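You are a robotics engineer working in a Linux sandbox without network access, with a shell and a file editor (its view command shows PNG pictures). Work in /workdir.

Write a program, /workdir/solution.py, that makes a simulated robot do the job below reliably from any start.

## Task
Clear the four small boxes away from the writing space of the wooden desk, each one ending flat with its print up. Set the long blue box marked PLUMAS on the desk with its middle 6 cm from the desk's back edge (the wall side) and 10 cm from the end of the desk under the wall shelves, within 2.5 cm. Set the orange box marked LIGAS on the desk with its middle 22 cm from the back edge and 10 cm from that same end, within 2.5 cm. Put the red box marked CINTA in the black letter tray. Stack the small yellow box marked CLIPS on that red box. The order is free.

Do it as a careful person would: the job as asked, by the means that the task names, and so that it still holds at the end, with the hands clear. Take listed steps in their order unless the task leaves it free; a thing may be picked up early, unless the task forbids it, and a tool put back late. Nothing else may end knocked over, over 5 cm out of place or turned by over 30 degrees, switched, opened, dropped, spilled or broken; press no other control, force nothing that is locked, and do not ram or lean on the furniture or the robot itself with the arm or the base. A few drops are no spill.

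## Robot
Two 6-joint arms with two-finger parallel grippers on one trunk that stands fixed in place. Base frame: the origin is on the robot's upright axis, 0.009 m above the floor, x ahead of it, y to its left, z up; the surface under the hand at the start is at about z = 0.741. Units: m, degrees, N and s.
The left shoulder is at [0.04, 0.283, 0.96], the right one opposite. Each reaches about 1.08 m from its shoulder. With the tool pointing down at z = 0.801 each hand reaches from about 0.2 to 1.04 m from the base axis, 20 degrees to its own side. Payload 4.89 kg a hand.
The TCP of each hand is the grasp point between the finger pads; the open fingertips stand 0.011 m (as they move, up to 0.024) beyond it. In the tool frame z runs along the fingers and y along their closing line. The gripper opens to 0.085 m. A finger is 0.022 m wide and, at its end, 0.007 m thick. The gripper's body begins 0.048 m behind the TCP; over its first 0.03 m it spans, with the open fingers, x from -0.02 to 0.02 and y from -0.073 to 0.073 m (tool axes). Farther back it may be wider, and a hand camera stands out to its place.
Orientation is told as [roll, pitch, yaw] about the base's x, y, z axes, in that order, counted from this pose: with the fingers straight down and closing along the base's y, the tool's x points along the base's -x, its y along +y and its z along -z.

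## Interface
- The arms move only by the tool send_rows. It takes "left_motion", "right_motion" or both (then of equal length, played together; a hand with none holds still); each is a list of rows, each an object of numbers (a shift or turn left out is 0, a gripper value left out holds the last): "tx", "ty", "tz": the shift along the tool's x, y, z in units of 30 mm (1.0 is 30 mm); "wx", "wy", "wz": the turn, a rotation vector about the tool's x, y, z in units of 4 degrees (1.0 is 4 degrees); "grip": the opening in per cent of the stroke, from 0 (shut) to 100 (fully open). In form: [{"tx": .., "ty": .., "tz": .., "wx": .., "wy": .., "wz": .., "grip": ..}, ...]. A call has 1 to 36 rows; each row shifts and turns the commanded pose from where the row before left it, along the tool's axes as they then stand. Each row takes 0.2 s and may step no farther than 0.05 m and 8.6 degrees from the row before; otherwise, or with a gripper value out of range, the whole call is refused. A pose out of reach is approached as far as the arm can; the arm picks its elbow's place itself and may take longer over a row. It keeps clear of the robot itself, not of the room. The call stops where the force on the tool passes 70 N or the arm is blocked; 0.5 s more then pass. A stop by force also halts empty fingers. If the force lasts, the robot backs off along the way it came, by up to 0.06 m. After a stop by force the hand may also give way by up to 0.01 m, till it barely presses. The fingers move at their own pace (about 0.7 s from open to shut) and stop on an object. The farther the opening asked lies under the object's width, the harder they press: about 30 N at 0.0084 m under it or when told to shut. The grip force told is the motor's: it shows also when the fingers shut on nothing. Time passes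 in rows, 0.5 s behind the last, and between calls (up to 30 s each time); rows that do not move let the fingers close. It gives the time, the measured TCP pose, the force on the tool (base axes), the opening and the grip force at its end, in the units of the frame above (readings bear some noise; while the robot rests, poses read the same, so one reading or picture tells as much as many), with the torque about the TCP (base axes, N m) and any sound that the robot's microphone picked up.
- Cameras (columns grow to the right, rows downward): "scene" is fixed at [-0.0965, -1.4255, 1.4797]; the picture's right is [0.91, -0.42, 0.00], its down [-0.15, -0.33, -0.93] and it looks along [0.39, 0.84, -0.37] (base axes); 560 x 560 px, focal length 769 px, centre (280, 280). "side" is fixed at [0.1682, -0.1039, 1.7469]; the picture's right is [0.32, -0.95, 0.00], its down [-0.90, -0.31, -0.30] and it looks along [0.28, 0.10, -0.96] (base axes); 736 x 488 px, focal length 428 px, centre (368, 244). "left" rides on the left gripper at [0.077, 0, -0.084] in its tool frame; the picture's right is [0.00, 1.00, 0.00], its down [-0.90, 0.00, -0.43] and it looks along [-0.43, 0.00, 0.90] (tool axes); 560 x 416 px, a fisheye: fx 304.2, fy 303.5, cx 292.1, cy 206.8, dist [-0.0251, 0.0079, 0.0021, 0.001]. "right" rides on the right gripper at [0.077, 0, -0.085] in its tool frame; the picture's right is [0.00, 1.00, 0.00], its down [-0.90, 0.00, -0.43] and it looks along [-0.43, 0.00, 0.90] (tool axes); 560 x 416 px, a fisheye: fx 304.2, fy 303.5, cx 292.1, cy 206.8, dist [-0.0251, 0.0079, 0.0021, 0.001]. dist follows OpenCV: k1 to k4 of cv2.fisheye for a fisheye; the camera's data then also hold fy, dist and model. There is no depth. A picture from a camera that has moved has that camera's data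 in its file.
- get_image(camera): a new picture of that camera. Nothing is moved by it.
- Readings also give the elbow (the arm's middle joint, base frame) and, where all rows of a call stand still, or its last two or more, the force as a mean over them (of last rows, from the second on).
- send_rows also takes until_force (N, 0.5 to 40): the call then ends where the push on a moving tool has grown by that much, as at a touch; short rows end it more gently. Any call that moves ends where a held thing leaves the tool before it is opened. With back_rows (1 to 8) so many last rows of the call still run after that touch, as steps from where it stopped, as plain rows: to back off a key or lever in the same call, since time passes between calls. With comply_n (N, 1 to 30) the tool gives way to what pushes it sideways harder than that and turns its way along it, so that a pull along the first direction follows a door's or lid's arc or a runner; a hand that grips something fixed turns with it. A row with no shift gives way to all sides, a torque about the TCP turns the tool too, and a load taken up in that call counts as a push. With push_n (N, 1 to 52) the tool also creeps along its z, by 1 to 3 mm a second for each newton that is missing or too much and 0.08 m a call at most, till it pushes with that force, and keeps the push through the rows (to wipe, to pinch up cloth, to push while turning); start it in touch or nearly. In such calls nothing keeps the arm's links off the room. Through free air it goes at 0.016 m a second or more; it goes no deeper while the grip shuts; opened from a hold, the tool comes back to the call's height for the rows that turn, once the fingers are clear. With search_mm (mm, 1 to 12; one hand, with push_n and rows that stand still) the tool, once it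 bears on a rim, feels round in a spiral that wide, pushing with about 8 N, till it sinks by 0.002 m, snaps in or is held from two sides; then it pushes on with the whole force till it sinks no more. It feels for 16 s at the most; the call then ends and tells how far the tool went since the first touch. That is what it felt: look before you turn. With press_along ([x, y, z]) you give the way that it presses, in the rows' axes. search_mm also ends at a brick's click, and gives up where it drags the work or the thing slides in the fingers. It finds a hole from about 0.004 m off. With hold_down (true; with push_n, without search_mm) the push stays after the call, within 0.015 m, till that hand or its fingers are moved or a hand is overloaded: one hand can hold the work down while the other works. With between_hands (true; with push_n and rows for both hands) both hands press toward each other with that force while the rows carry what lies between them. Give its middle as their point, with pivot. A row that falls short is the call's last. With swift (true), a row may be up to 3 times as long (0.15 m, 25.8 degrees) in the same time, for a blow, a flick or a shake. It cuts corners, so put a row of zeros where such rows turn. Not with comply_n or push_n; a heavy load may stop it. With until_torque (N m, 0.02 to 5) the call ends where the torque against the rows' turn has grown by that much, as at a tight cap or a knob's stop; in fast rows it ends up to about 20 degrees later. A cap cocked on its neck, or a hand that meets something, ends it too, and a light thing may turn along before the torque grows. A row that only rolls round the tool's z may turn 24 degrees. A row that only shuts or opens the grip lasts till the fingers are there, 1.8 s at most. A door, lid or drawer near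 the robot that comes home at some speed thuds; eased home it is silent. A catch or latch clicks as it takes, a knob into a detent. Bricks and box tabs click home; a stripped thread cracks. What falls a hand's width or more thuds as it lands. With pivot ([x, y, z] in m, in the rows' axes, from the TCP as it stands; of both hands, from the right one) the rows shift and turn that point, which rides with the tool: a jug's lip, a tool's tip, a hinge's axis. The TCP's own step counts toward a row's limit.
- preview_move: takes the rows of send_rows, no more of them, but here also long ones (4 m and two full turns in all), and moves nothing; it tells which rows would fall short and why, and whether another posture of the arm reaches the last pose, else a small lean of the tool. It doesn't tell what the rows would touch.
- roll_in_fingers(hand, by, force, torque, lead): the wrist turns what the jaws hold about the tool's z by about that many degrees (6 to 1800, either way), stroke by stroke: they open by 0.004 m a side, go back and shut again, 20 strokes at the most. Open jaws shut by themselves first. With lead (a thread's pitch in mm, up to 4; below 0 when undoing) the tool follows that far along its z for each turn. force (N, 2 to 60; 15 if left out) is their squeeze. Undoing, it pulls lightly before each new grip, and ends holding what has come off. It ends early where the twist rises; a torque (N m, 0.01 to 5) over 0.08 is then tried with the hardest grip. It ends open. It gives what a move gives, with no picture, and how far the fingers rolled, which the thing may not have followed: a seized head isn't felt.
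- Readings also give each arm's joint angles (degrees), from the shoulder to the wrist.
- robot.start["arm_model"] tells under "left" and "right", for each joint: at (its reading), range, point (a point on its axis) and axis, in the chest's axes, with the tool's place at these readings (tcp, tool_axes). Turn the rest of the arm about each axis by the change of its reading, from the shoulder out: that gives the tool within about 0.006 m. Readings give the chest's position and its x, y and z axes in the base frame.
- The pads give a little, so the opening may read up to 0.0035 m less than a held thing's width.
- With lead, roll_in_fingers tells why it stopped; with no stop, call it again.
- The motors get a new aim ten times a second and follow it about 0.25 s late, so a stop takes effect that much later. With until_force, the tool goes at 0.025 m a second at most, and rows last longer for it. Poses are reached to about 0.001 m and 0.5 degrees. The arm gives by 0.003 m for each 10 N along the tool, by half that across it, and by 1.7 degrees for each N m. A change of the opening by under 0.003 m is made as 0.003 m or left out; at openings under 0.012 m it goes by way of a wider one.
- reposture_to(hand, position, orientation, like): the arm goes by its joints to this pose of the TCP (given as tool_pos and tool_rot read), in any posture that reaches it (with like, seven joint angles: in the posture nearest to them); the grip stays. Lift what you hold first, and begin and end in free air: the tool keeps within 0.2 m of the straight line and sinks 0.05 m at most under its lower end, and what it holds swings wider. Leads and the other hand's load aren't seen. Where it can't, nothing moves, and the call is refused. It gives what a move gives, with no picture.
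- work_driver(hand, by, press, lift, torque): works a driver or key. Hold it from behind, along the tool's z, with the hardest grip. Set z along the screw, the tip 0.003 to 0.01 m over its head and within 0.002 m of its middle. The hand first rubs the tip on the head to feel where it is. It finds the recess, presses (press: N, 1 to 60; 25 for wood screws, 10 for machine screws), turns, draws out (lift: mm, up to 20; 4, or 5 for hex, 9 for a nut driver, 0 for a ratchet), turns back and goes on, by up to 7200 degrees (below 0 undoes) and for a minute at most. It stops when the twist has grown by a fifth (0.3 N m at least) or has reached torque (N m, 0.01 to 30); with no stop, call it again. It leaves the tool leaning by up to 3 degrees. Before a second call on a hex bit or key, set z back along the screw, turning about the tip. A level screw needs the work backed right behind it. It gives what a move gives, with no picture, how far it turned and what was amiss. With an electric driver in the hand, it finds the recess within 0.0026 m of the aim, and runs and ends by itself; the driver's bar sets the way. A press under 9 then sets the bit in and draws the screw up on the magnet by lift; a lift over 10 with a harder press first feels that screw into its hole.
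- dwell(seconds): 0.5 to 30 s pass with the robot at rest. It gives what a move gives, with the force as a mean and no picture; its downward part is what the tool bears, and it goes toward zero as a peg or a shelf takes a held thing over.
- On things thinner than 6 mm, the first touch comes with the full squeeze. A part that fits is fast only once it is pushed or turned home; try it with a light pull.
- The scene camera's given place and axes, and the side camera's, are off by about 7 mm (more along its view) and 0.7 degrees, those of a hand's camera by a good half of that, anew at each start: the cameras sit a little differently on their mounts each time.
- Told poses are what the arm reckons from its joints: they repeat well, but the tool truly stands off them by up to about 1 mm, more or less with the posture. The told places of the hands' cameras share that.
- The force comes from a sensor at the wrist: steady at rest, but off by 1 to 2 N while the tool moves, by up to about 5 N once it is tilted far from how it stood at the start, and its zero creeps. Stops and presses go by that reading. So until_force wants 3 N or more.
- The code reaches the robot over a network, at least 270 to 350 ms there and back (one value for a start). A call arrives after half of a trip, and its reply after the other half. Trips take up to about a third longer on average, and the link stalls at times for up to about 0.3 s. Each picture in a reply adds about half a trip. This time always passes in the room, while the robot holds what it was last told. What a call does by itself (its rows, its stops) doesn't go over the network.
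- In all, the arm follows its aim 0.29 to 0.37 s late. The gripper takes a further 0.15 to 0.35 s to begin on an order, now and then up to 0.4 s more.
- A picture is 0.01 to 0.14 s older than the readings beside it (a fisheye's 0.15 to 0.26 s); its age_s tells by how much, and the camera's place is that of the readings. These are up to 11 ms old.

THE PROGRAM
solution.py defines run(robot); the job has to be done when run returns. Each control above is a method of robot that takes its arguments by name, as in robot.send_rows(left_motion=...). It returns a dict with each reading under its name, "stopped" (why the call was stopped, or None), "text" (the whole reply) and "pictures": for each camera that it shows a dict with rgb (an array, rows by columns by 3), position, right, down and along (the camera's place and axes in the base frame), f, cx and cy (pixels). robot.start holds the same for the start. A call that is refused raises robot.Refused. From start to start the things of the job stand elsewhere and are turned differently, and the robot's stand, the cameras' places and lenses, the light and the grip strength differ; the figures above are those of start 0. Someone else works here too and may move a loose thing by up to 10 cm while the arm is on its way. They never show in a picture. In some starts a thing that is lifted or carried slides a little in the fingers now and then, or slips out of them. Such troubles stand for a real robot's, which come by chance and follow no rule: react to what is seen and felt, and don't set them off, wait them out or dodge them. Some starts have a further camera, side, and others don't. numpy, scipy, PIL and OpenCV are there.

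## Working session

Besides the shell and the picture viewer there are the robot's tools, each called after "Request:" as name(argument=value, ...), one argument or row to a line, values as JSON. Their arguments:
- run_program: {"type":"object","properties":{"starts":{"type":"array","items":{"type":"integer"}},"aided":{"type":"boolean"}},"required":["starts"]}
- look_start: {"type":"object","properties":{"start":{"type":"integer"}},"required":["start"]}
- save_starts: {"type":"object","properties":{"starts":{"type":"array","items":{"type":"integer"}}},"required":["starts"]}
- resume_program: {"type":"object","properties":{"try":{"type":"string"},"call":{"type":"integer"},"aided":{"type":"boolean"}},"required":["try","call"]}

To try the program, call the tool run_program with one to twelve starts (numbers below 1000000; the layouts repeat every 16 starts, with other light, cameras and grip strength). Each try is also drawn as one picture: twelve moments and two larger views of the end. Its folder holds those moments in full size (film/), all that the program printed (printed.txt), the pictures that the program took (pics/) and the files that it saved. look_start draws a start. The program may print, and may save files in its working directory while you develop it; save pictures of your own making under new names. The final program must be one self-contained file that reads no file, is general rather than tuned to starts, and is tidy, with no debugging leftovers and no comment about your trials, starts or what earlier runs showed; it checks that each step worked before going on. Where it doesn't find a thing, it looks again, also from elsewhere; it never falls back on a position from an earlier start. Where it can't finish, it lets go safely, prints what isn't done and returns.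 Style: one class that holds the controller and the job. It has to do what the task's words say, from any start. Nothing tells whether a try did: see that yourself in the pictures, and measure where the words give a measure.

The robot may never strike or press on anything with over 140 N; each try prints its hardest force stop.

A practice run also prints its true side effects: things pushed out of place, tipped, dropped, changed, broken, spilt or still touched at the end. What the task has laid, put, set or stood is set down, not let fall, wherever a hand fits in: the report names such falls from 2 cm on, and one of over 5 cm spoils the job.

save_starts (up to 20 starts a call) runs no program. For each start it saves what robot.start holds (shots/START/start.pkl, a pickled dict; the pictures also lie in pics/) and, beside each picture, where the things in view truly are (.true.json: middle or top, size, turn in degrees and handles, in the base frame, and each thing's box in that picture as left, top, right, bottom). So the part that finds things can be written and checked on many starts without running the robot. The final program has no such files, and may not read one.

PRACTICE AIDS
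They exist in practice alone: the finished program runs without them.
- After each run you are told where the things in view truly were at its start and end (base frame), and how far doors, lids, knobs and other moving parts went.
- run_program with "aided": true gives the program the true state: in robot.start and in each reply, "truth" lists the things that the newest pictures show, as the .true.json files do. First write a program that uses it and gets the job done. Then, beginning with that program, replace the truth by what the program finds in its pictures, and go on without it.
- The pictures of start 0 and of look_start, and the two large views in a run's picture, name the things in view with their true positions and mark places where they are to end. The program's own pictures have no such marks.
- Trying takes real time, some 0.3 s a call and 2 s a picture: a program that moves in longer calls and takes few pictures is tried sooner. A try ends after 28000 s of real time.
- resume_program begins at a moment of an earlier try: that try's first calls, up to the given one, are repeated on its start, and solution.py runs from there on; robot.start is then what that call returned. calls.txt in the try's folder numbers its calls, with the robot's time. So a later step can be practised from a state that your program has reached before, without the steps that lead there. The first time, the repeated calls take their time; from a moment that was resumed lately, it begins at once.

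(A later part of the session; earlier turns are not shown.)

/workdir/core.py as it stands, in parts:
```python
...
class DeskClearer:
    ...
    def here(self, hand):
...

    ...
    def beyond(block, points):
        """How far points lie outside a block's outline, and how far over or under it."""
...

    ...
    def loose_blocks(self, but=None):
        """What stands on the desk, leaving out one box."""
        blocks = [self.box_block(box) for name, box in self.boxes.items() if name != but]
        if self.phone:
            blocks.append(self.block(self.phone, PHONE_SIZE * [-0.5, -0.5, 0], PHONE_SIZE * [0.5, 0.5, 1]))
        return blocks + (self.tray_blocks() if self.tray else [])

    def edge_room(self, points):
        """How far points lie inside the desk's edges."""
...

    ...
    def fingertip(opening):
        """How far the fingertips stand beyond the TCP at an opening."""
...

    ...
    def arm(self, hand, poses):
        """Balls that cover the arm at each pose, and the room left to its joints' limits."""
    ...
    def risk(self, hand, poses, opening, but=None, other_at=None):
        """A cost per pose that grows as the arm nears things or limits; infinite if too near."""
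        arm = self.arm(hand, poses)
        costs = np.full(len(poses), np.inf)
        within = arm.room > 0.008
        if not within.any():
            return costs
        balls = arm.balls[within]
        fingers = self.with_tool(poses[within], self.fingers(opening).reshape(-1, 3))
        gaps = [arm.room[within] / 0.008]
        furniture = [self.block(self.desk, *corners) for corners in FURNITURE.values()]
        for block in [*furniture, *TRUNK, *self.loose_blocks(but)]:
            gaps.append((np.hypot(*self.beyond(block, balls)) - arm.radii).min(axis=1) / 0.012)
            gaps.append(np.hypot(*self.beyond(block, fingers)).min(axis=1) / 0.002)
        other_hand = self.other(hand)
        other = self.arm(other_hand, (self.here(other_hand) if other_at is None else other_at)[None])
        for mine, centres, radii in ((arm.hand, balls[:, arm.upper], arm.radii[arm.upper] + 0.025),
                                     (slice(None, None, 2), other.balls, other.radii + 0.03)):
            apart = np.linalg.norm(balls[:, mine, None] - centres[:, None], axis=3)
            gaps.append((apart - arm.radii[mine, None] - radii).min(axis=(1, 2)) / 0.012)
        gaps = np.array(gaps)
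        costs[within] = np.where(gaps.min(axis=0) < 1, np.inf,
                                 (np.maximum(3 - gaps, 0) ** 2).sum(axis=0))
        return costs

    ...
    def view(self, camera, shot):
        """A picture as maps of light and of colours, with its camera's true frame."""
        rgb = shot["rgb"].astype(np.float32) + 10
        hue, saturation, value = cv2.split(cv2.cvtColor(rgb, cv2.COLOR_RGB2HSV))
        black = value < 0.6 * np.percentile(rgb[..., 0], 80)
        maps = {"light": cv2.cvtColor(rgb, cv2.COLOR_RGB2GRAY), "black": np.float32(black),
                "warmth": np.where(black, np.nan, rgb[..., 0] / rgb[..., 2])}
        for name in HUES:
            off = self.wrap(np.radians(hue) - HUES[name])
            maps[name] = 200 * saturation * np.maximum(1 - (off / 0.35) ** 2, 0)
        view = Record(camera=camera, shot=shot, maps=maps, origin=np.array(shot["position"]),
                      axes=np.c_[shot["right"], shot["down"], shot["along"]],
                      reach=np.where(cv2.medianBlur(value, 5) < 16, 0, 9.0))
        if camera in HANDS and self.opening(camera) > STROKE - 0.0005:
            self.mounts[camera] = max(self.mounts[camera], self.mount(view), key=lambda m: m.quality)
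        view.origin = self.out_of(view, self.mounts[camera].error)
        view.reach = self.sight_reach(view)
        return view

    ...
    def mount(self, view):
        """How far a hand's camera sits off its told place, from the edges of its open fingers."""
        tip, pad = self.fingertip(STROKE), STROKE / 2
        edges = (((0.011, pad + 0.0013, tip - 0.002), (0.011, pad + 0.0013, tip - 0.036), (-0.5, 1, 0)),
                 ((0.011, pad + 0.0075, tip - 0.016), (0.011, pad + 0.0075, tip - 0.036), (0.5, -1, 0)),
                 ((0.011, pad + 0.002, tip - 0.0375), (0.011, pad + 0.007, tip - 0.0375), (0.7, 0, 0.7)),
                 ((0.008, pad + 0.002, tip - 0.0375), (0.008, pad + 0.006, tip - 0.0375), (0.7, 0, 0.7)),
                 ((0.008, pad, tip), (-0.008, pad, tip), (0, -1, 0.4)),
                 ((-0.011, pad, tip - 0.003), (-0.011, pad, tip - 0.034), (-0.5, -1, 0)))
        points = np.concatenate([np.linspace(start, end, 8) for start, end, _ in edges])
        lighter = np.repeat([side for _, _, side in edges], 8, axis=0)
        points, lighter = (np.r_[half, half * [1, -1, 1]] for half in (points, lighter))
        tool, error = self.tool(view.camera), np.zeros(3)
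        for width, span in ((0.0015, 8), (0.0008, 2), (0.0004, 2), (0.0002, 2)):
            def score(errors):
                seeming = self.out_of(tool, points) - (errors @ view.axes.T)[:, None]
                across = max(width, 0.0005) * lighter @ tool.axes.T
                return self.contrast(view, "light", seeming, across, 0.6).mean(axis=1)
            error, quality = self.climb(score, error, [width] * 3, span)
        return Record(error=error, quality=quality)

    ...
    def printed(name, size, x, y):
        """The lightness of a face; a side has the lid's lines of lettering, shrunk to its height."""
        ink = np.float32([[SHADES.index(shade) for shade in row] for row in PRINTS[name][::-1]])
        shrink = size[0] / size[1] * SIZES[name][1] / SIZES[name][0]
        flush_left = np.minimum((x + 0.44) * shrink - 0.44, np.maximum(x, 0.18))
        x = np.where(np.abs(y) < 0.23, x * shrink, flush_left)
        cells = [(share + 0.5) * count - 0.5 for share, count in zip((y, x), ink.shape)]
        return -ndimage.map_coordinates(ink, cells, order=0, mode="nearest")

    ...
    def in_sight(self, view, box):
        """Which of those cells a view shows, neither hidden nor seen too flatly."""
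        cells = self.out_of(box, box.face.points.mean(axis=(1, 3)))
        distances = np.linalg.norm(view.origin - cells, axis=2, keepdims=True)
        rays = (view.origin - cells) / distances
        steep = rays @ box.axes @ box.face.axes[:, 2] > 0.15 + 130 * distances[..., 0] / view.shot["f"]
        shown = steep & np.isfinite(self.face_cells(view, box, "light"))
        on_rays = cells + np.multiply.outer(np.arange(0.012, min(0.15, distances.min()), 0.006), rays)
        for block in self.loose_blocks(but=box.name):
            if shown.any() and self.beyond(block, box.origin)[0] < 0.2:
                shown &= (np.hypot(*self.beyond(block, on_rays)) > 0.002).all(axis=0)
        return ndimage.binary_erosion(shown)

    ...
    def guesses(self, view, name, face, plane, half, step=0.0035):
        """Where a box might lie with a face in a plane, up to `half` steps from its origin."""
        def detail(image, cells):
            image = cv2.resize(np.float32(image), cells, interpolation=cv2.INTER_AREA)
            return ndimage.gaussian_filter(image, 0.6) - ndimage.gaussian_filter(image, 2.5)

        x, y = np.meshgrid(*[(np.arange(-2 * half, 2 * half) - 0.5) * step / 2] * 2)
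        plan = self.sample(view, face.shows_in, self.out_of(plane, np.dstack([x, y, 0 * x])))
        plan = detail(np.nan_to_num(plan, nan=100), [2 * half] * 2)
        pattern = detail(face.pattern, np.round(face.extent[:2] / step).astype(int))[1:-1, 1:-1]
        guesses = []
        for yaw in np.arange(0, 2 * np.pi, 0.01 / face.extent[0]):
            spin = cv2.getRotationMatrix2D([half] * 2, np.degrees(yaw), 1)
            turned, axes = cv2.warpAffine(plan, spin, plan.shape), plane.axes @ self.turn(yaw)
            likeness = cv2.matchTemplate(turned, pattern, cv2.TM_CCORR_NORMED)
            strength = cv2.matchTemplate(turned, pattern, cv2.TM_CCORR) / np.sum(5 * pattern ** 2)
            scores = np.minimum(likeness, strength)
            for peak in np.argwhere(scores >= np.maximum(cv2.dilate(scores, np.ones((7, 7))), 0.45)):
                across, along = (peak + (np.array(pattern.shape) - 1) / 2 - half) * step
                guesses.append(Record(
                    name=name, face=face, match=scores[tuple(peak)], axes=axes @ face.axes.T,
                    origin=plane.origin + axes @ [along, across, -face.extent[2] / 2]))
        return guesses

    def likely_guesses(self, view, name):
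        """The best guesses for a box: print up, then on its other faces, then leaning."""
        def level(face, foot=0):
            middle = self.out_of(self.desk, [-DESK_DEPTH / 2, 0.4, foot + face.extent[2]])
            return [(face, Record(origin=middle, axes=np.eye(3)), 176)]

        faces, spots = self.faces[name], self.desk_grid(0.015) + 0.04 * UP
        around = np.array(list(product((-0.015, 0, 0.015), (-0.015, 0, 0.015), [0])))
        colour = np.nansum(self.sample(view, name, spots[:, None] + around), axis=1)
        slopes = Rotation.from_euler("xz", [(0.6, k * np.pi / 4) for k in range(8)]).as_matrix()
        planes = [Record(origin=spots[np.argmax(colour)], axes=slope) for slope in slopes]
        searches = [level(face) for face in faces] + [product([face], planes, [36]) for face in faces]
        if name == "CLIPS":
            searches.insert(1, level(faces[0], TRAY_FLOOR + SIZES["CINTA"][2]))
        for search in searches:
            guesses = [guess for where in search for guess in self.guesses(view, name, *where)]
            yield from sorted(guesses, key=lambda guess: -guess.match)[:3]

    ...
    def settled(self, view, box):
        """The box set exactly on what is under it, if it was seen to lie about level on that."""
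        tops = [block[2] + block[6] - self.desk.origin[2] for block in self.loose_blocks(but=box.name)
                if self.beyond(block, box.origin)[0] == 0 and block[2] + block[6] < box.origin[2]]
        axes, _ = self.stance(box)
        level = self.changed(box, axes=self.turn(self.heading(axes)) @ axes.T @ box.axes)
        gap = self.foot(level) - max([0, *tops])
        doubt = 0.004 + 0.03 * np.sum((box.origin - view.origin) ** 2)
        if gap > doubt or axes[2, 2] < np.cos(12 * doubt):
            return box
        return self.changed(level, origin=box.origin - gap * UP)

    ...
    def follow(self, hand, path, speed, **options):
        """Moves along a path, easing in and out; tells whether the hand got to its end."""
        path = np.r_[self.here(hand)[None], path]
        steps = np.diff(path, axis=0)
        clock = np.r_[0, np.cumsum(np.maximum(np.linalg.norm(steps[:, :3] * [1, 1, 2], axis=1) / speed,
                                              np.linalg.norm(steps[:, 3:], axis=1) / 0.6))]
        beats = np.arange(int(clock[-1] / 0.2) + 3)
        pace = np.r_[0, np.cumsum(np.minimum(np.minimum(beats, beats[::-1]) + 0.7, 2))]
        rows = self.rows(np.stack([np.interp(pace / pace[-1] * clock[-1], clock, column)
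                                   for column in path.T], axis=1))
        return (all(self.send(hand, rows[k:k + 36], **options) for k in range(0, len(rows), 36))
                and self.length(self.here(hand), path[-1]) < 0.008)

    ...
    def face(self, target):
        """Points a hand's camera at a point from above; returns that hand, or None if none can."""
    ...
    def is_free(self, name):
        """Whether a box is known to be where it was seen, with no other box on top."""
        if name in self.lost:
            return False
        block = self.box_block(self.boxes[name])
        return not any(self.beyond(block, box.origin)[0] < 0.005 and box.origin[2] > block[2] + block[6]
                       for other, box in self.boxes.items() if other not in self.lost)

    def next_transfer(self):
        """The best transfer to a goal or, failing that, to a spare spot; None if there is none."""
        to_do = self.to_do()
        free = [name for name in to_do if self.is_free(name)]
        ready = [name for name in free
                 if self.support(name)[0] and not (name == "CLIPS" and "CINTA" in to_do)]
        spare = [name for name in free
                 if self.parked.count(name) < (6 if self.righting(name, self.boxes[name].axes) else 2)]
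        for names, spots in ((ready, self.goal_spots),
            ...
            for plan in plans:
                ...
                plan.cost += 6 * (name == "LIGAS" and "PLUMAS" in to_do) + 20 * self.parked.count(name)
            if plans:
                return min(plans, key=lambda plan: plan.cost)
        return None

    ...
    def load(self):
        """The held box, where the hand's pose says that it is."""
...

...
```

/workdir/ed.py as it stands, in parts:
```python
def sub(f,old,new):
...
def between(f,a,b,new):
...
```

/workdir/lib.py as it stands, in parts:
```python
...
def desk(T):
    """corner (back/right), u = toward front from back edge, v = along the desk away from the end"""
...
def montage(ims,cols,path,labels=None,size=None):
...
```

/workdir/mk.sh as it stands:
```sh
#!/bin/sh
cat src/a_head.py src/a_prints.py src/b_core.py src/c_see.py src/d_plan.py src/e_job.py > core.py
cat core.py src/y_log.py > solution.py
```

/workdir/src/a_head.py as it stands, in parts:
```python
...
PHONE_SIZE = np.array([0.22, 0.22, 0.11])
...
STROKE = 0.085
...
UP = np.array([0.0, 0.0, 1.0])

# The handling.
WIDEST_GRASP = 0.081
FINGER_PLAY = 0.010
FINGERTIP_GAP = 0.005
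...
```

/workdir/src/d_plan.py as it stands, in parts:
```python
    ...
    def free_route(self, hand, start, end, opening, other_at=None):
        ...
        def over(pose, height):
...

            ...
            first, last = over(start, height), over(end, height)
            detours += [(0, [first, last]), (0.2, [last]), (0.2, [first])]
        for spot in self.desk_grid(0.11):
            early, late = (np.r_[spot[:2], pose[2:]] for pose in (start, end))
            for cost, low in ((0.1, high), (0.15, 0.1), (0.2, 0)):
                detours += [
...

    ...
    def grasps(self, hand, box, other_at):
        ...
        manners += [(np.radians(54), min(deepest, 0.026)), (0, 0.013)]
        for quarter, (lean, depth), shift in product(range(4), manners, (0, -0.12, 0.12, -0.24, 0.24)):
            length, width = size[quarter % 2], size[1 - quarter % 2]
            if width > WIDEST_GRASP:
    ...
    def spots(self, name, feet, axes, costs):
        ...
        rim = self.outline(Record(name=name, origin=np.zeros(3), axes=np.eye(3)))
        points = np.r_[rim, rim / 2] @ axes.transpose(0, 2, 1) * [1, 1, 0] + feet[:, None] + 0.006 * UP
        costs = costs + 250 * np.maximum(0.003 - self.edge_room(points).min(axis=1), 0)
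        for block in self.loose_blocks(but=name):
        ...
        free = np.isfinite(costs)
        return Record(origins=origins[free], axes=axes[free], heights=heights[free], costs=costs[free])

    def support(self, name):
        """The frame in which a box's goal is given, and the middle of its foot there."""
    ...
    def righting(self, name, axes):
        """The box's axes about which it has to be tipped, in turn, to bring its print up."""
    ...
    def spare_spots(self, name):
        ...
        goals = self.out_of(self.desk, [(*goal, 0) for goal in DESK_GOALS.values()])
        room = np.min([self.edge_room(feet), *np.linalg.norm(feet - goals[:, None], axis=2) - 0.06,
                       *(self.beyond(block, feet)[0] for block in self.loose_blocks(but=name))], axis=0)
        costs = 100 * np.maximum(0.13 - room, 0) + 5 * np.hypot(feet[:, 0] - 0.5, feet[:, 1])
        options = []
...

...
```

View /workdir/runs/015_start14/film.png

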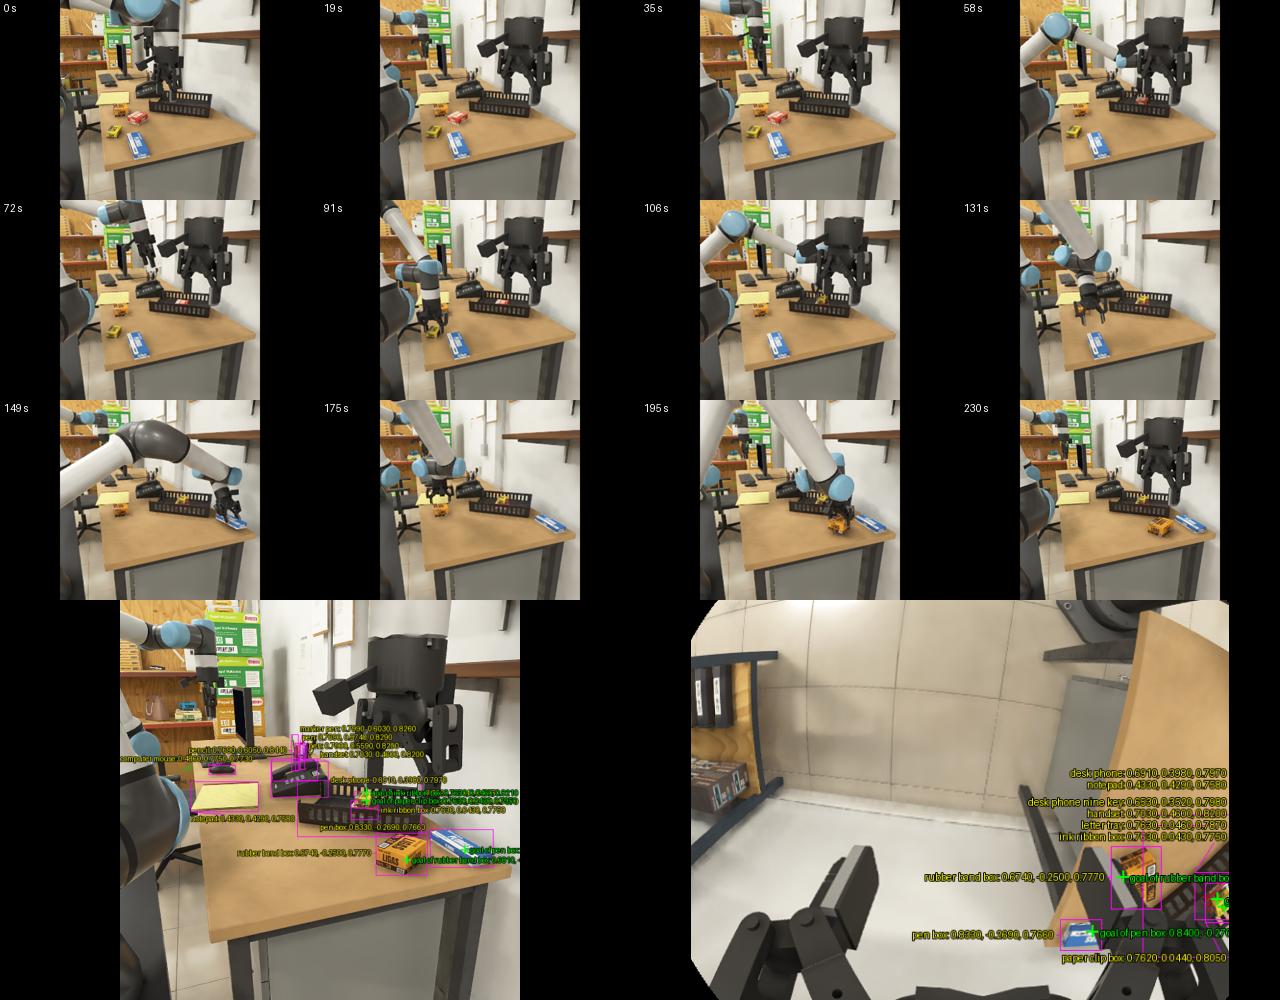

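```bash
cd /workdir && cp -r src src_v2 && cp core.py core_v2.py && python - <<'E'
from ed import *
f='b_core.py'
sub(f,'''            blocks.append(self.block(self.phone, PHONE_SIZE * [-0.5, -0.5, 0], PHONE_SIZE * [0.5, 0.5, 1]))
''','''            blocks.append(self.block(self.phone, *PHONE_SIZE * [(-0.5, -0.5, 0), (0.5, 0.5, 1)]))
''')
sub(f,'''        other_hand = self.other(hand)
        other = self.arm(other_hand, (self.here(other_hand) if other_at is None else other_at)[None])
''','''        if other_at is None:
            other_at = self.here(self.other(hand))
        other = self.arm(self.other(hand), other_at[None])
''')
f='c_see.py'
sub(f,'''            self.mounts[camera] = max(self.mounts[camera], self.mount(view), key=lambda m: m.quality)
''','''            self.mounts[camera] = max(self.mounts[camera], self.mount(view),
                                      key=lambda mount: mount.quality)
''')
between(f,'        tip, pad = self.fingertip(STROKE), STROKE / 2','        lighter = np.repeat','''        pad_tip = np.array([0, STROKE / 2, self.fingertip(STROKE)])
        points = pad_tip + np.concatenate([np.linspace(a, b, 8) for a, b, _ in FINGER_EDGES])
''')
sub(f,'for _, _, side in edges], 8','for _, _, side in FINGER_EDGES], 8')
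sub('a_head.py','''
# The handling.
''','''
# Edges of an open finger, counted from the tip of its pad: start, end, and the lighter side.
FINGER_EDGES = (((0.011, 0.0013, -0.002), (0.011, 0.0013, -0.036), (-0.5, 1, 0)),
                ((0.011, 0.0075, -0.016), (0.011, 0.0075, -0.036), (0.5, -1, 0)),
                ((0.011, 0.002, -0.0375), (0.011, 0.007, -0.0375), (0.7, 0, 0.7)),
                ((0.008, 0.002, -0.0375), (0.008, 0.006, -0.0375), (0.7, 0, 0.7)),
                ((0.008, 0, 0), (-0.008, 0, 0), (0, -1, 0.4)),
                ((-0.011, 0, -0.003), (-0.011, 0, -0.034), (-0.5, -1, 0)))

# The handling.
''')
sub(f,'''"""The lightness of a face; a side has the lid's lines of lettering, shrunk to its height."""''','''"""The lightness of a face; a side has the lid's lettering, shrunk to its height."""''')
sub(f,'''        steep = rays @ box.axes @ box.face.axes[:, 2] > 0.15 + 130 * distances[..., 0] / view.shot["f"]
''','''        normal = box.axes @ box.face.axes[:, 2]
        steep = rays @ normal > 0.15 + 130 * distances[..., 0] / view.shot["f"]
''')
sub(f,'''        on_rays = cells + np.multiply.outer(np.arange(0.012, min(0.15, distances.min()), 0.006), rays)
''','''        lengths = np.arange(0.012, min(0.15, distances.min()), 0.006)
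        on_rays = cells + np.multiply.outer(lengths, rays)
''')
sub(f,'''            for peak in np.argwhere(scores >= np.maximum(cv2.dilate(scores, np.ones((7, 7))), 0.45)):
''','''            highest_near = cv2.dilate(scores, np.ones((7, 7)))
            for peak in np.argwhere(scores >= np.maximum(highest_near, 0.45)):
''')
sub(f,'''        searches = [level(face) for face in faces] + [product([face], planes, [36]) for face in faces]
''','''        searches = [level(face) for face in faces]
        searches += [[(face, plane, 36) for plane in planes] for face in faces]
''')
sub(f,'''        tops = [block[2] + block[6] - self.desk.origin[2] for block in self.loose_blocks(but=box.name)
''','''        tops = [block[2] + block[6] - self.desk.origin[2]
                for block in self.loose_blocks(but=box.name)
''')
f='d_plan.py'
sub(f,'''                detours += [
                    (cost, [over(start, low), over(early, low), over(early, high), over(end, high)]),
                    (cost, [over(start, high), over(late, high), over(late, low), over(end, low)])]
''','''                for via, before, after in ((early, low, high), (late, high, low)):
                    detours.append((cost, [over(start, before), over(via, before),
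                                           over(via, after), over(end, after)]))
''')
sub(f,'''        for quarter, (lean, depth), shift in product(range(4), manners, (0, -0.12, 0.12, -0.24, 0.24)):
''','''        shifts = (0, -0.12, 0.12, -0.24, 0.24)
        for quarter, (lean, depth), shift in product(range(4), manners, shifts):
''')
sub(f,'''        points = np.r_[rim, rim / 2] @ axes.transpose(0, 2, 1) * [1, 1, 0] + feet[:, None] + 0.006 * UP
''','''        footprints = np.r_[rim, rim / 2] @ axes.transpose(0, 2, 1) * [1, 1, 0]
        points = footprints + feet[:, None] + 0.006 * UP
''')
sub(f,'''        return Record(origins=origins[free], axes=axes[free], heights=heights[free], costs=costs[free])
''','''        return Record(origins=origins[free], axes=axes[free],
                      heights=heights[free], costs=costs[free])
''')
sub(f,'''        room = np.min([self.edge_room(feet), *np.linalg.norm(feet - goals[:, None], axis=2) - 0.06,
                       *(self.beyond(block, feet)[0] for block in self.loose_blocks(but=name))], axis=0)
''','''        to_goals = np.linalg.norm(feet - goals[:, None], axis=2) - 0.06
        to_things = [self.beyond(block, feet)[0] for block in self.loose_blocks(but=name)]
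        room = np.min([self.edge_room(feet), *to_goals, *to_things], axis=0)
''')
f='e_job.py'
sub(f,'''        clock = np.r_[0, np.cumsum(np.maximum(np.linalg.norm(steps[:, :3] * [1, 1, 2], axis=1) / speed,
                                              np.linalg.norm(steps[:, 3:], axis=1) / 0.6))]
''','''        times = np.maximum(np.linalg.norm(steps[:, :3] * [1, 1, 2], axis=1) / speed,
                           np.linalg.norm(steps[:, 3:], axis=1) / 0.6)
        clock = np.r_[0, np.cumsum(times)]
''')
sub(f,'''        return not any(self.beyond(block, box.origin)[0] < 0.005 and box.origin[2] > block[2] + block[6]
''','''        top = block[2] + block[6]
        return not any(self.beyond(block, box.origin)[0] < 0.005 and box.origin[2] > top
''')
between(f,'        spare = [name for name in free','            if plans:','''        limits = {name: 6 if self.righting(name, self.boxes[name].axes) else 2 for name in free}
        spare = [name for name in free if self.parked.count(name) < limits[name]]
        awkward = [name for name in spare if name in ready]
        in_the_way = [name for name in spare if ready and name not in ready]
        for names, spots in ((ready, self.goal_spots), (awkward, self.spare_spots),
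                             (in_the_way, self.spare_spots)):
            plans = list(filter(None, (self.plan(name, spots(name)) for name in names)))
            for plan in plans:
                name, plan.spots = plan.grasp.name, spots
                bars_the_corner = name == "LIGAS" and "PLUMAS" in to_do
                plan.cost += 6 * bars_the_corner + 20 * self.parked.count(name)
''')
E
./mk.sh; awk 'length>100{print FNR": "length}' core.py; wc -l core.py
python - <<'E'
import re,ast
s=open('/workdir/core.py').read(); t=ast.parse(s)
names=[n.name for n in ast.walk(t) if isinstance(n,ast.FunctionDef)]+[x.id for n in t.body if isinstance(n,ast.Assign) for x in ast.walk(n.targets[0]) if isinstance(x,ast.Name)]
print('unused',[n for n in names if len(re.findall(r'\b'+n+r'\b',s))<2], re.findall(r'truth|open\(|pickle|debug|TODO',s))
from fake import *
D=[]
for k in range(80):
    d,T=load(k)
    for c in ('scene','side'):
        if c in d['pictures']: p=np.array(d['pictures'][c]['position']); D.append((round(min(np.hypot(*(p[:2]-[.36,y])) for y in (-.4,.4)),2),k,c,p.round(2).tolist()))
print(sorted(x for x in D if x[3][2]<1.5)[:3])
E
(timeout 400 python fake.py "[30,32,34]" "" > /tmp/a.txt 2>&1 & timeout 400 python fake.py "[23,24]" "slip=.45,tumble=1,move=.3" > /tmp/b.txt 2>&1; wait); cat /tmp/a.txt /tmp/b.txt | cut -d'|' -f1 | cut -c1-200
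```

```text
1391 core.py
unused ['__init__'] []
[(np.float64(0.27), 29, 'scene', [0.17, -0.59, 1.17]), (np.float64(0.28), 13, 'scene', [0.21, -0.64, 1.08]), (np.float64(0.28), 19, 'scene', [0.13, 0.56, 1.26])]
30 30 ok 124 57s CIN89  moved PLUMAS, slip CINTA 89, moved LIGAS, slide LIGAS 
32 32 ok 127 64s CIN88 CLI89  moved CINTA, slip CINTA 89, moved PLUMAS, slip PLUMAS 18, slide PLUMAS 
34 34 ok 100 54s CIN84  moved PLUMAS, slide PLUMAS, moved LIGAS, slide CLIPS 
23 23 ok 241 157s CIN88 PLU94 LIG94  moved CINTA, slip[010] CINTA 89, slip PLUMAS 94, slip PLUMAS 94, slip LIGAS 94, slide CINTA, slip[100] CLIPS 18, slide CLIPS, slip[00-1] CLIPS 38, slide CLIPS 
24 24 ok 93 49s CIN89 CLI83  slide CLIPS 
```

```bash
cd /workdir && cp core.py solution.py && tail -5 solution.py && ls runs/015_start14
```

```text
        print(f"Not done: {', '.join(to_do)}." if to_do else "All four boxes are in their places.")


def run(robot):
    DeskClearer(robot).run()
calls.txt
film
film.png
log.pkl
pics
printed.txt
solution.py
```

Request:
run_program(
  starts=[1600,2113,3202,4307,5412,6517,7622,8727],
  aided=false,
)

```text
start 1600: the program ran to its end; ended at 253 s after 122 calls; force stops 0; side effects: none; picture: runs/016_start1600/film.png
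truly, at the start (base frame, m): pen box middle [0.291, -0.133, 0.763], turned -94.0 degrees; clerk desk top top [0.591, 0.8, 0.751], turned -94.0 degrees; rubber band box middle [0.249, 0.264, 0.774], turned -94.0 degrees; ink ribbon box middle [0.397, -0.033, 0.768], turned 64.0 degrees; letter tray middle [0.699, 0.133, 0.784], turned -170.0 degrees; paper clip box middle [0.326, 0.083, 0.764], turned -64.0 degrees; desk phone nine key middle [0.612, 0.542, 0.795], slid to -0.0 (shut 0.0, open 0.002); desk phone zero key middle [0.598, 0.567, 0.789], slid to -0.0 (shut 0.0, open 0.002); desk phone middle [0.648, 0.59, 0.794], turned -104.0 degrees; handset middle [0.657, 0.653, 0.817], turned -104.0 degrees; notepad middle [0.389, 0.61, 0.755], turned -14.0 degrees
truly, at the end (base frame, m): pen box middle [0.786, -0.165, 0.763], turned -94.0 degrees; clerk desk top top [0.591, 0.8, 0.751], turned -94.0 degrees; rubber band box middle [0.626, -0.152, 0.774], turned -95.0 degrees; ink ribbon box middle [0.703, 0.137, 0.772], turned 102.0 degrees; letter tray middle [0.699, 0.133, 0.784], turned -170.0 degrees; paper clip box middle [0.703, 0.135, 0.802], turned -79.0 degrees; notepad middle [0.389, 0.61, 0.755], turned -14.0 degrees; desk phone zero key middle [0.598, 0.567, 0.789], slid to -0.0 (shut 0.0, open 0.002); desk phone nine key middle [0.612, 0.542, 0.795], slid to -0.0 (shut 0.0, open 0.002); handset middle [0.657, 0.653, 0.817], turned -104.0 degrees; desk phone middle [0.648, 0.59, 0.794], turned -104.0 degrees; pen middle [0.718, 0.771, 0.826], turned 26.0 degrees; pen middle [0.74, 0.756, 0.826], turned 88.0 degrees; pencil middle [0.717, 0.802, 0.841], turned -32.0 degrees
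truly, parts that move: desk phone nine key slides from 0 (shut) to 2 (open) mm: -0 at the start, -0 to -0 on the way, -0 at the end; desk phone zero key slides from 0 (shut) to 2 (open) mm: -0 at the start, -0 to -0 on the way, -0 at the end; top desk pedestal drawer slides from 0 (shut) to 405 (open) mm: 0 at the start, 0 to 0 on the way, 0 at the end; middle desk pedestal drawer slides from 0 (shut) to 405 (open) mm: 0 at the start, 0 to 0 on the way, 0 at the end
Trouble: CINTA slipped out of the fingers.
All four boxes are in their places.

start 2113: the program ran to its end; ended at 246 s after 113 calls; force stops 0; side effects: none; picture: runs/016_start2113/film.png
truly, at the start (base frame, m): pen box middle [0.403, -0.115, 0.771], turned -89.0 degrees; clerk desk top top [0.579, 0.81, 0.76], turned -89.0 degrees; rubber band box middle [0.512, 0.156, 0.782], turned -89.0 degrees; ink ribbon box middle [0.553, -0.187, 0.776], turned 47.0 degrees; letter tray middle [0.742, 0.135, 0.792], turned 176.0 degrees; paper clip box middle [0.39, 0.073, 0.772], turned 48.0 degrees; desk phone nine key middle [0.624, 0.427, 0.803], slid to -0.0 (shut 0.0, open 0.002); desk phone zero key middle [0.609, 0.45, 0.798], slid to -0.0 (shut 0.0, open 0.002); desk phone middle [0.656, 0.477, 0.803], turned -99.0 degrees; handset middle [0.659, 0.541, 0.825], turned -99.0 degrees
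truly, at the end (base frame, m): pen box middle [0.858, -0.133, 0.771], turned -89.0 degrees; clerk desk top top [0.579, 0.81, 0.76], turned -89.0 degrees; rubber band box middle [0.699, -0.136, 0.782], turned -150.0 degrees; ink ribbon box middle [0.745, 0.133, 0.78], turned 86.0 degrees; letter tray middle [0.742, 0.135, 0.792], turned 176.0 degrees; paper clip box middle [0.745, 0.134, 0.81], turned 86.0 degrees; notepad middle [0.396, 0.474, 0.763], turned -9.0 degrees; handset middle [0.659, 0.541, 0.825], turned -99.0 degrees; desk phone zero key middle [0.609, 0.45, 0.798], slid to -0.0 (shut 0.0, open 0.002); desk phone nine key middle [0.624, 0.427, 0.803], slid to -0.0 (shut 0.0, open 0.002); desk phone middle [0.656, 0.477, 0.803], turned -99.0 degrees; pen middle [0.709, 0.664, 0.834], turned 31.0 degrees; pencil middle [0.705, 0.694, 0.849], turned -27.0 degrees; pen middle [0.733, 0.651, 0.834], turned 93.0 degrees; pencil middle [0.762, 0.664, 0.849], turned 152.0 degrees; marker pen middle [0.736, 0.696, 0.831], turned 17.0 degrees
truly, parts that move: desk phone nine key slides from 0 (shut) to 2 (open) mm: -0 at the start, -0 to -0 on the way, -0 at the end; desk phone zero key slides from 0 (shut) to 2 (open) mm: -0 at the start, -0 to -0 on the way, -0 at the end; top desk pedestal drawer slides from 0 (shut) to 405 (open) mm: 0 at the start, 0 to 0 on the way, 0 at the end
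All four boxes are in their places.

start 3202: the program ran to its end; ended at 298 s after 151 calls; force stops 0; side effects: none; picture: runs/016_start3202/film.png
truly, at the start (base frame, m): pen box middle [0.367, -0.149, 0.761], turned -96.0 degrees; clerk desk top top [0.765, 0.745, 0.749], turned -96.0 degrees; rubber band box middle [0.6, 0.136, 0.772], turned -96.0 degrees; ink ribbon box middle [0.616, -0.235, 0.766], turned 10.0 degrees; letter tray middle [0.857, 0.044, 0.782], turned -98.0 degrees; paper clip box middle [0.458, 0.11, 0.762], turned -91.0 degrees; desk phone nine key middle [0.774, 0.454, 0.793], slid to -0.0 (shut 0.0, open 0.002); desk phone zero key middle [0.761, 0.479, 0.787], slid to -0.0 (shut 0.0, open 0.002)
truly, at the end (base frame, m): pen box middle [0.93, -0.228, 0.761], turned -96.0 degrees; rubber band box middle [0.77, -0.209, 0.772], turned -96.0 degrees; ink ribbon box middle [0.862, 0.043, 0.77], turned -8.0 degrees; letter tray middle [0.857, 0.044, 0.782], turned -98.0 degrees; paper clip box middle [0.861, 0.043, 0.8], turned -8.0 degrees; notepad middle [0.553, 0.529, 0.753], turned -16.0 degrees; desk phone zero key middle [0.761, 0.479, 0.787], slid to -0.0 (shut 0.0, open 0.002); desk phone nine key middle [0.774, 0.454, 0.793], slid to -0.0 (shut 0.0, open 0.002)
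truly, parts that move: desk phone nine key slides from 0 (shut) to 2 (open) mm: -0 at the start, -0 to -0 on the way, -0 at the end; desk phone zero key slides from 0 (shut) to 2 (open) mm: -0 at the start, -0 to -0 on the way, -0 at the end; top desk pedestal drawer slides from 0 (shut) to 405 (open) mm: 0 at the start, 0 to 0 on the way, 0 at the end; middle desk pedestal drawer slides from 0 (shut) to 405 (open) mm: 0 at the start, 0 to 0 on the way, 0 at the end
Trouble: PLUMAS slipped out of the fingers.
Trouble: CLIPS slipped out of the fingers.
Trouble: CLIPS slipped out of the fingers.
All four boxes are in their places.

start 4307: the program ran to its end; ended at 247 s after 119 calls; force stops 0; side effects: none; picture: runs/016_start4307/film.png
truly, at the start (base frame, m): pen box middle [0.449, -0.184, 0.769], turned -94.0 degrees; clerk desk top top [0.696, 0.774, 0.757], turned -94.0 degrees; rubber band box middle [0.387, 0.085, 0.779], turned -94.0 degrees; ink ribbon box middle [0.612, -0.152, 0.774], turned 4.0 degrees; letter tray middle [0.715, 0.056, 0.789], turned -94.0 degrees; paper clip box middle [0.36, -0.111, 0.77], turned 156.0 degrees; desk phone nine key middle [0.705, 0.358, 0.8], slid to -0.0 (shut 0.0, open 0.002); desk phone zero key middle [0.691, 0.382, 0.795], slid to -0.0 (shut 0.0, open 0.002); desk phone middle [0.741, 0.405, 0.8], turned -104.0 degrees; handset middle [0.75, 0.469, 0.822], turned -104.0 degrees; notepad middle [0.482, 0.425, 0.761], turned -14.0 degrees
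truly, at the end (base frame, m): pen box middle [0.893, -0.194, 0.769], turned -94.0 degrees; clerk desk top top [0.696, 0.774, 0.757], turned -94.0 degrees; rubber band box middle [0.733, -0.18, 0.779], turned -94.0 degrees; ink ribbon box middle [0.714, 0.058, 0.778], turned -4.0 degrees; letter tray middle [0.715, 0.056, 0.789], turned -94.0 degrees; paper clip box middle [0.716, 0.06, 0.808], turned 176.0 degrees; notepad middle [0.482, 0.425, 0.761], turned -14.0 degrees; desk phone zero key middle [0.691, 0.382, 0.795], slid to -0.0 (shut 0.0, open 0.002); handset middle [0.75, 0.469, 0.822], turned -104.0 degrees; desk phone nine key middle [0.705, 0.358, 0.8], slid to -0.0 (shut 0.0, open 0.002); pencil middle [0.809, 0.617, 0.846], turned -32.0 degrees; pen middle [0.81, 0.586, 0.831], turned 26.0 degrees; desk phone middle [0.741, 0.405, 0.8], turned -104.0 degrees
truly, parts that move: desk phone nine key slides from 0 (shut) to 2 (open) mm: -0 at the start, -0 to -0 on the way, -0 at the end; desk phone zero key slides from 0 (shut) to 2 (open) mm: -0 at the start, -0 to -0 on the way, -0 at the end; top desk pedestal drawer slides from 0 (shut) to 405 (open) mm: 0 at the start, 0 to 0 on the way, 0 at the end; middle desk pedestal drawer slides from 0 (shut) to 405 (open) mm: 0 at the start, 0 to 0 on the way, 0 at the end
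All four boxes are in their places.

start 5412: the program ran to its end; ended at 264 s after 132 calls; force stops 0; side effects: none; picture: runs/016_start5412/film.png
truly, at the start (base frame, m): pen box middle [0.423, -0.234, 0.757], turned -91.0 degrees; clerk desk top top [0.648, 0.742, 0.745], turned -91.0 degrees; rubber band box middle [0.382, 0.037, 0.767], turned -91.0 degrees; ink ribbon box middle [0.587, -0.191, 0.762], turned 178.0 degrees; letter tray middle [0.614, 0.122, 0.777], turned 92.0 degrees; paper clip box middle [0.431, -0.071, 0.758], turned 42.0 degrees; desk phone nine key middle [0.635, 0.392, 0.788], slid to -0.0 (shut 0.0, open 0.002); desk phone zero key middle [0.62, 0.415, 0.783], slid to -0.0 (shut 0.0, open 0.002); desk phone middle [0.669, 0.441, 0.788], turned -101.0 degrees
truly, at the end (base frame, m): pen box middle [0.898, -0.212, 0.757], turned -90.0 degrees; clerk desk top top [0.648, 0.742, 0.745], turned -91.0 degrees; rubber band box middle [0.737, -0.208, 0.767], turned -91.0 degrees; ink ribbon box middle [0.608, 0.123, 0.766], turned -178.0 degrees; letter tray middle [0.614, 0.122, 0.777], turned 92.0 degrees; paper clip box middle [0.607, 0.123, 0.796], turned 1.0 degrees; notepad middle [0.409, 0.446, 0.749], turned -11.0 degrees; handset middle [0.674, 0.505, 0.81], turned -101.0 degrees; desk phone zero key middle [0.62, 0.415, 0.783], slid to -0.0 (shut 0.0, open 0.002); desk phone nine key middle [0.635, 0.392, 0.788], slid to -0.0 (shut 0.0, open 0.002); pencil middle [0.724, 0.656, 0.834], turned -29.0 degrees; pen middle [0.727, 0.625, 0.819], turned 29.0 degrees; desk phone middle [0.669, 0.441, 0.788], turned -101.0 degrees; pen middle [0.751, 0.612, 0.819], turned 91.0 degrees; marker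 pen middle [0.754, 0.656, 0.816], turned 16.0 degrees; pencil middle [0.78, 0.624, 0.834], turned 150.0 degrees
truly, parts that move: desk phone nine key slides from 0 (shut) to 2 (open) mm: -0 at the start, -0 to -0 on the way, -0 at the end; desk phone zero key slides from 0 (shut) to 2 (open) mm: -0 at the start, -0 to -0 on the way, -0 at the end; top desk pedestal drawer slides from 0 (shut) to 405 (open) mm: 0 at the start, 0 to 0 on the way, 0 at the end; middle desk pedestal drawer slides from 0 (shut) to 405 (open) mm: 0 at the start, 0 to 0 on the way, 0 at the end
Trouble: CLIPS is no longer there.
All four boxes are in their places.

start 6517: the program ran to its end; ended at 302 s after 147 calls; force stops 0; side effects: none; picture: runs/016_start6517/film.png
truly, at the start (base frame, m): pen box middle [0.386, -0.161, 0.766], turned -93.0 degrees; clerk desk top top [0.712, 0.801, 0.754], turned -93.0 degrees; rubber band box middle [0.499, 0.214, 0.776], turned -93.0 degrees; ink ribbon box middle [0.598, -0.081, 0.771], turned -96.0 degrees; letter tray middle [0.839, 0.23, 0.786], turned -88.0 degrees; paper clip box middle [0.483, -0.013, 0.767], turned 124.0 degrees; desk phone nine key middle [0.739, 0.495, 0.798], slid to -0.0 (shut 0.0, open 0.002); desk phone zero key middle [0.724, 0.519, 0.792], slid to -0.0 (shut 0.0, open 0.002); notepad middle [0.513, 0.556, 0.758], turned -13.0 degrees; desk phone middle [0.773, 0.544, 0.797], turned -103.0 degrees
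truly, at the end (base frame, m): pen box middle [0.939, -0.158, 0.766], turned -93.0 degrees; clerk desk top top [0.712, 0.801, 0.754], turned -93.0 degrees; rubber band box middle [0.779, -0.152, 0.776], turned -93.0 degrees; ink ribbon box middle [0.846, 0.23, 0.775], turned -88.0 degrees; letter tray middle [0.839, 0.23, 0.786], turned -88.0 degrees; paper clip box middle [0.845, 0.231, 0.805], turned 92.0 degrees; notepad middle [0.513, 0.556, 0.758], turned -13.0 degrees; desk phone zero key middle [0.724, 0.519, 0.792], slid to -0.0 (shut 0.0, open 0.002); desk phone nine key middle [0.739, 0.495, 0.798], slid to -0.0 (shut 0.0, open 0.002); handset middle [0.78, 0.608, 0.82], turned -102.0 degrees; computer mouse middle [0.507, 0.861, 0.773], turned -101.0 degrees
truly, parts that move: desk phone nine key slides from 0 (shut) to 2 (open) mm: -0 at the start, -0 to -0 on the way, -0 at the end; desk phone zero key slides from 0 (shut) to 2 (open) mm: -0 at the start, -0 to -0 on the way, -0 at the end; top desk pedestal drawer slides from 0 (shut) to 405 (open) mm: 0 at the start, 0 to 0 on the way, 0 at the end; middle desk pedestal drawer slides from 0 (shut) to 405 (open) mm: 0 at the start, 0 to 0 on the way, 0 at the end
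Trouble: CINTA slipped out of the fingers.
Trouble: CLIPS has moved.
Trouble: CLIPS slipped out of the fingers.
All four boxes are in their places.

start 7622: the program ran to its end; ended at 217 s after 104 calls; force stops 0; side effects: none; picture: runs/016_start7622/film.png
truly, at the start (base frame, m): pen box middle [0.444, -0.182, 0.763], turned -93.0 degrees; clerk desk top top [0.767, 0.7, 0.751], turned -93.0 degrees; rubber band box middle [0.443, 0.15, 0.774], turned -93.0 degrees; ink ribbon box middle [0.623, -0.167, 0.768], turned -98.0 degrees; letter tray middle [0.748, 0.056, 0.784], turned -101.0 degrees; paper clip box middle [0.488, -0.03, 0.764], turned -3.0 degrees; desk phone nine key middle [0.743, 0.35, 0.795], slid to -0.0 (shut 0.0, open 0.002); desk phone zero key middle [0.729, 0.374, 0.789], slid to -0.0 (shut 0.0, open 0.002); notepad middle [0.518, 0.412, 0.755], turned -13.0 degrees; desk phone middle [0.778, 0.399, 0.794], turned -103.0 degrees; handset middle [0.786, 0.462, 0.817], turned -103.0 degrees
truly, at the end (base frame, m): pen box middle [0.987, -0.262, 0.763], turned -100.0 degrees; clerk desk top top [0.767, 0.7, 0.751], turned -93.0 degrees; rubber band box middle [0.828, -0.253, 0.774], turned -92.0 degrees; ink ribbon box middle [0.749, 0.054, 0.772], turned -101.0 degrees; letter tray middle [0.748, 0.056, 0.784], turned -101.0 degrees; paper clip box middle [0.75, 0.053, 0.802], turned 79.0 degrees; notepad middle [0.518, 0.412, 0.755], turned -13.0 degrees; computer mouse middle [0.562, 0.76, 0.77], turned -101.0 degrees; desk phone zero key middle [0.729, 0.374, 0.789], slid to -0.0 (shut 0.0, open 0.002); handset middle [0.786, 0.462, 0.817], turned -103.0 degrees; desk phone nine key middle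 [0.743, 0.35, 0.795], slid to -0.0 (shut 0.0, open 0.002)
truly, parts that move: desk phone nine key slides from 0 (shut) to 2 (open) mm: -0 at the start, -0 to -0 on the way, -0 at the end; desk phone zero key slides from 0 (shut) to 2 (open) mm: -0 at the start, -0 to -0 on the way, -0 at the end; top desk pedestal drawer slides from 0 (shut) to 405 (open) mm: 0 at the start, 0 to 0 on the way, 0 at the end; middle desk pedestal drawer slides from 0 (shut) to 405 (open) mm: 0 at the start, 0 to 0 on the way, 0 at the end
All four boxes are in their places.

start 8727: the program ran to its end; ended at 229 s after 107 calls; force stops 0; side effects: none; picture: runs/016_start8727/film.png
truly, at the start (base frame, m): pen box middle [0.453, -0.021, 0.752], turned -85.0 degrees; clerk desk top top [0.529, 0.842, 0.74], turned -85.0 degrees; rubber band box middle [0.301, -0.017, 0.763], turned -85.0 degrees; ink ribbon box middle [0.601, -0.027, 0.757], turned 106.0 degrees; letter tray middle [0.66, 0.169, 0.773], turned -85.0 degrees; paper clip box middle [0.476, -0.183, 0.753], turned -83.0 degrees; desk phone nine key middle [0.602, 0.465, 0.784], slid to -0.0 (shut 0.0, open 0.002); desk phone zero key middle [0.585, 0.486, 0.779], slid to -0.0 (shut 0.0, open 0.002); desk phone middle [0.63, 0.518, 0.784], turned -95.0 degrees; notepad middle [0.371, 0.495, 0.744], turned -5.0 degrees
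truly, at the end (base frame, m): pen box middle [0.88, -0.08, 0.752], turned -84.0 degrees; clerk desk top top [0.529, 0.842, 0.74], turned -85.0 degrees; rubber band box middle [0.721, -0.094, 0.763], turned -84.0 degrees; ink ribbon box middle [0.665, 0.168, 0.761], turned 95.0 degrees; letter tray middle [0.66, 0.169, 0.773], turned -85.0 degrees; paper clip box middle [0.666, 0.166, 0.791], turned -85.0 degrees; notepad middle [0.371, 0.495, 0.744], turned -5.0 degrees; handset middle [0.629, 0.581, 0.806], turned -95.0 degrees; desk phone zero key middle [0.585, 0.486, 0.779], slid to -0.0 (shut 0.0, open 0.002); desk phone nine key middle [0.602, 0.465, 0.784], slid to -0.0 (shut 0.0, open 0.002); desk phone middle [0.63, 0.518, 0.784], turned -95.0 degrees; pen middle [0.67, 0.706, 0.815], turned 35.0 degrees; pencil middle [0.663, 0.737, 0.83], turned -23.0 degrees; pen middle [0.694, 0.696, 0.815], turned 97.0 degrees; pencil middle [0.722, 0.71, 0.83], turned 156.0 degrees; marker pen middle [0.693, 0.74, 0.812], turned 21.0 degrees
truly, parts that move: desk phone nine key slides from 0 (shut) to 2 (open) mm: -0 at the start, -0 to -0 on the way, -0 at the end; desk phone zero key slides from 0 (shut) to 2 (open) mm: -0 at the start, -0 to -0 on the way, -0 at the end; top desk pedestal drawer slides from 0 (shut) to 405 (open) mm: 0 at the start, 0 to 0 on the way, 0 at the end; middle desk pedestal drawer slides from 0 (shut) to 405 (open) mm: 0 at the start, 0 to 0 on the way, 0 at the end
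All four boxes are in their places.
```

```bash
cd /workdir && cat > meas.py <<'E'
# lines: start deskx desky yaw  penx peny ligx ligy cinx ciny clix cliy trayx trayy
import sys,numpy as np
for l in sys.stdin:
    if not l.strip(): continue
    open('/workdir/unaided.txt','a').write(l)
    s,x,y,a,*p=map(float,l.split()); a=np.radians(a+90); R=np.array([[np.cos(a),-np.sin(a)],[np.sin(a),np.cos(a)]]); c=np.array([x,y])+R@[.3275,-1.05]; p=np.reshape(p,(-1,2)); n=lambda v:round(1000*np.linalg.norm(v))
    print(int(s),'PLUMAS',n((p[0]-c)@R-[-.06,.1]),'LIGAS',n((p[1]-c)@R-[-.22,.1]),'stack',n(p[2]-p[3]),'tray',n(p[2]-p[4]),'mm')
E
python meas.py <<'E'
1600 .591 .8 -94 .786 -.165 .626 -.152 .703 .137 .703 .135 .699 .133
2113 .579 .81 -89 .858 -.133 .699 -.136 .745 .133 .745 .134 .742 .135
3202 .765 .745 -96 .93 -.228 .77 -.209 .862 .043 .861 .043 .857 .044
4307 .696 .774 -94 .893 -.194 .733 -.18 .714 .058 .716 .06 .715 .056
5412 .648 .742 -91 .898 -.212 .737 -.208 .608 .123 .607 .123 .614 .122
6517 .712 .801 -93 .939 -.158 .779 -.152 .846 .23 .845 .231 .839 .23
7622 .767 .7 -93 .987 -.262 .828 -.253 .749 .054 .75 .053 .748 .056
8727 .529 .842 -85 .88 -.08 .721 -.094 .665 .168 .666 .166 .66 .169
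E
cat > ends.py <<'E'
# the last overview pictures of each try of a run
from lib import *
import sys,re
ims=[];labs=[]
for r in sorted(glob.glob(f'runs/{sys.argv[1]}_*'),key=lambda r:int(re.findall(r'\d+',r)[-1])):
    f=sorted(glob.glob(r+'/pics/*.png')+glob.glob(r+'/pics/*.jpg'))[int(sys.argv[2])]; ims.append(cv2.imread(f)[:330,:,::-1].copy()); labs.append(r[9:])
montage(ims,4,'pics/m.png',labs,(400,236))
E
python ends.py 016 -1; ls runs/016_start1600/pics | tail -3
```

```text
1600 PLUMAS 6 LIGAS 7 stack 2 tray 6 mm
2113 PLUMAS 5 LIGAS 5 stack 1 tray 4 mm
3202 PLUMAS 2 LIGAS 3 stack 1 tray 5 mm
4307 PLUMAS 4 LIGAS 4 stack 3 tray 2 mm
5412 PLUMAS 1 LIGAS 3 stack 1 tray 6 mm
6517 PLUMAS 10 LIGAS 9 stack 1 tray 7 mm
7622 PLUMAS 3 LIGAS 4 stack 1 tray 2 mm
8727 PLUMAS 2 LIGAS 2 stack 2 tray 5 mm
143_right.png
149_left.json
149_left.png
```

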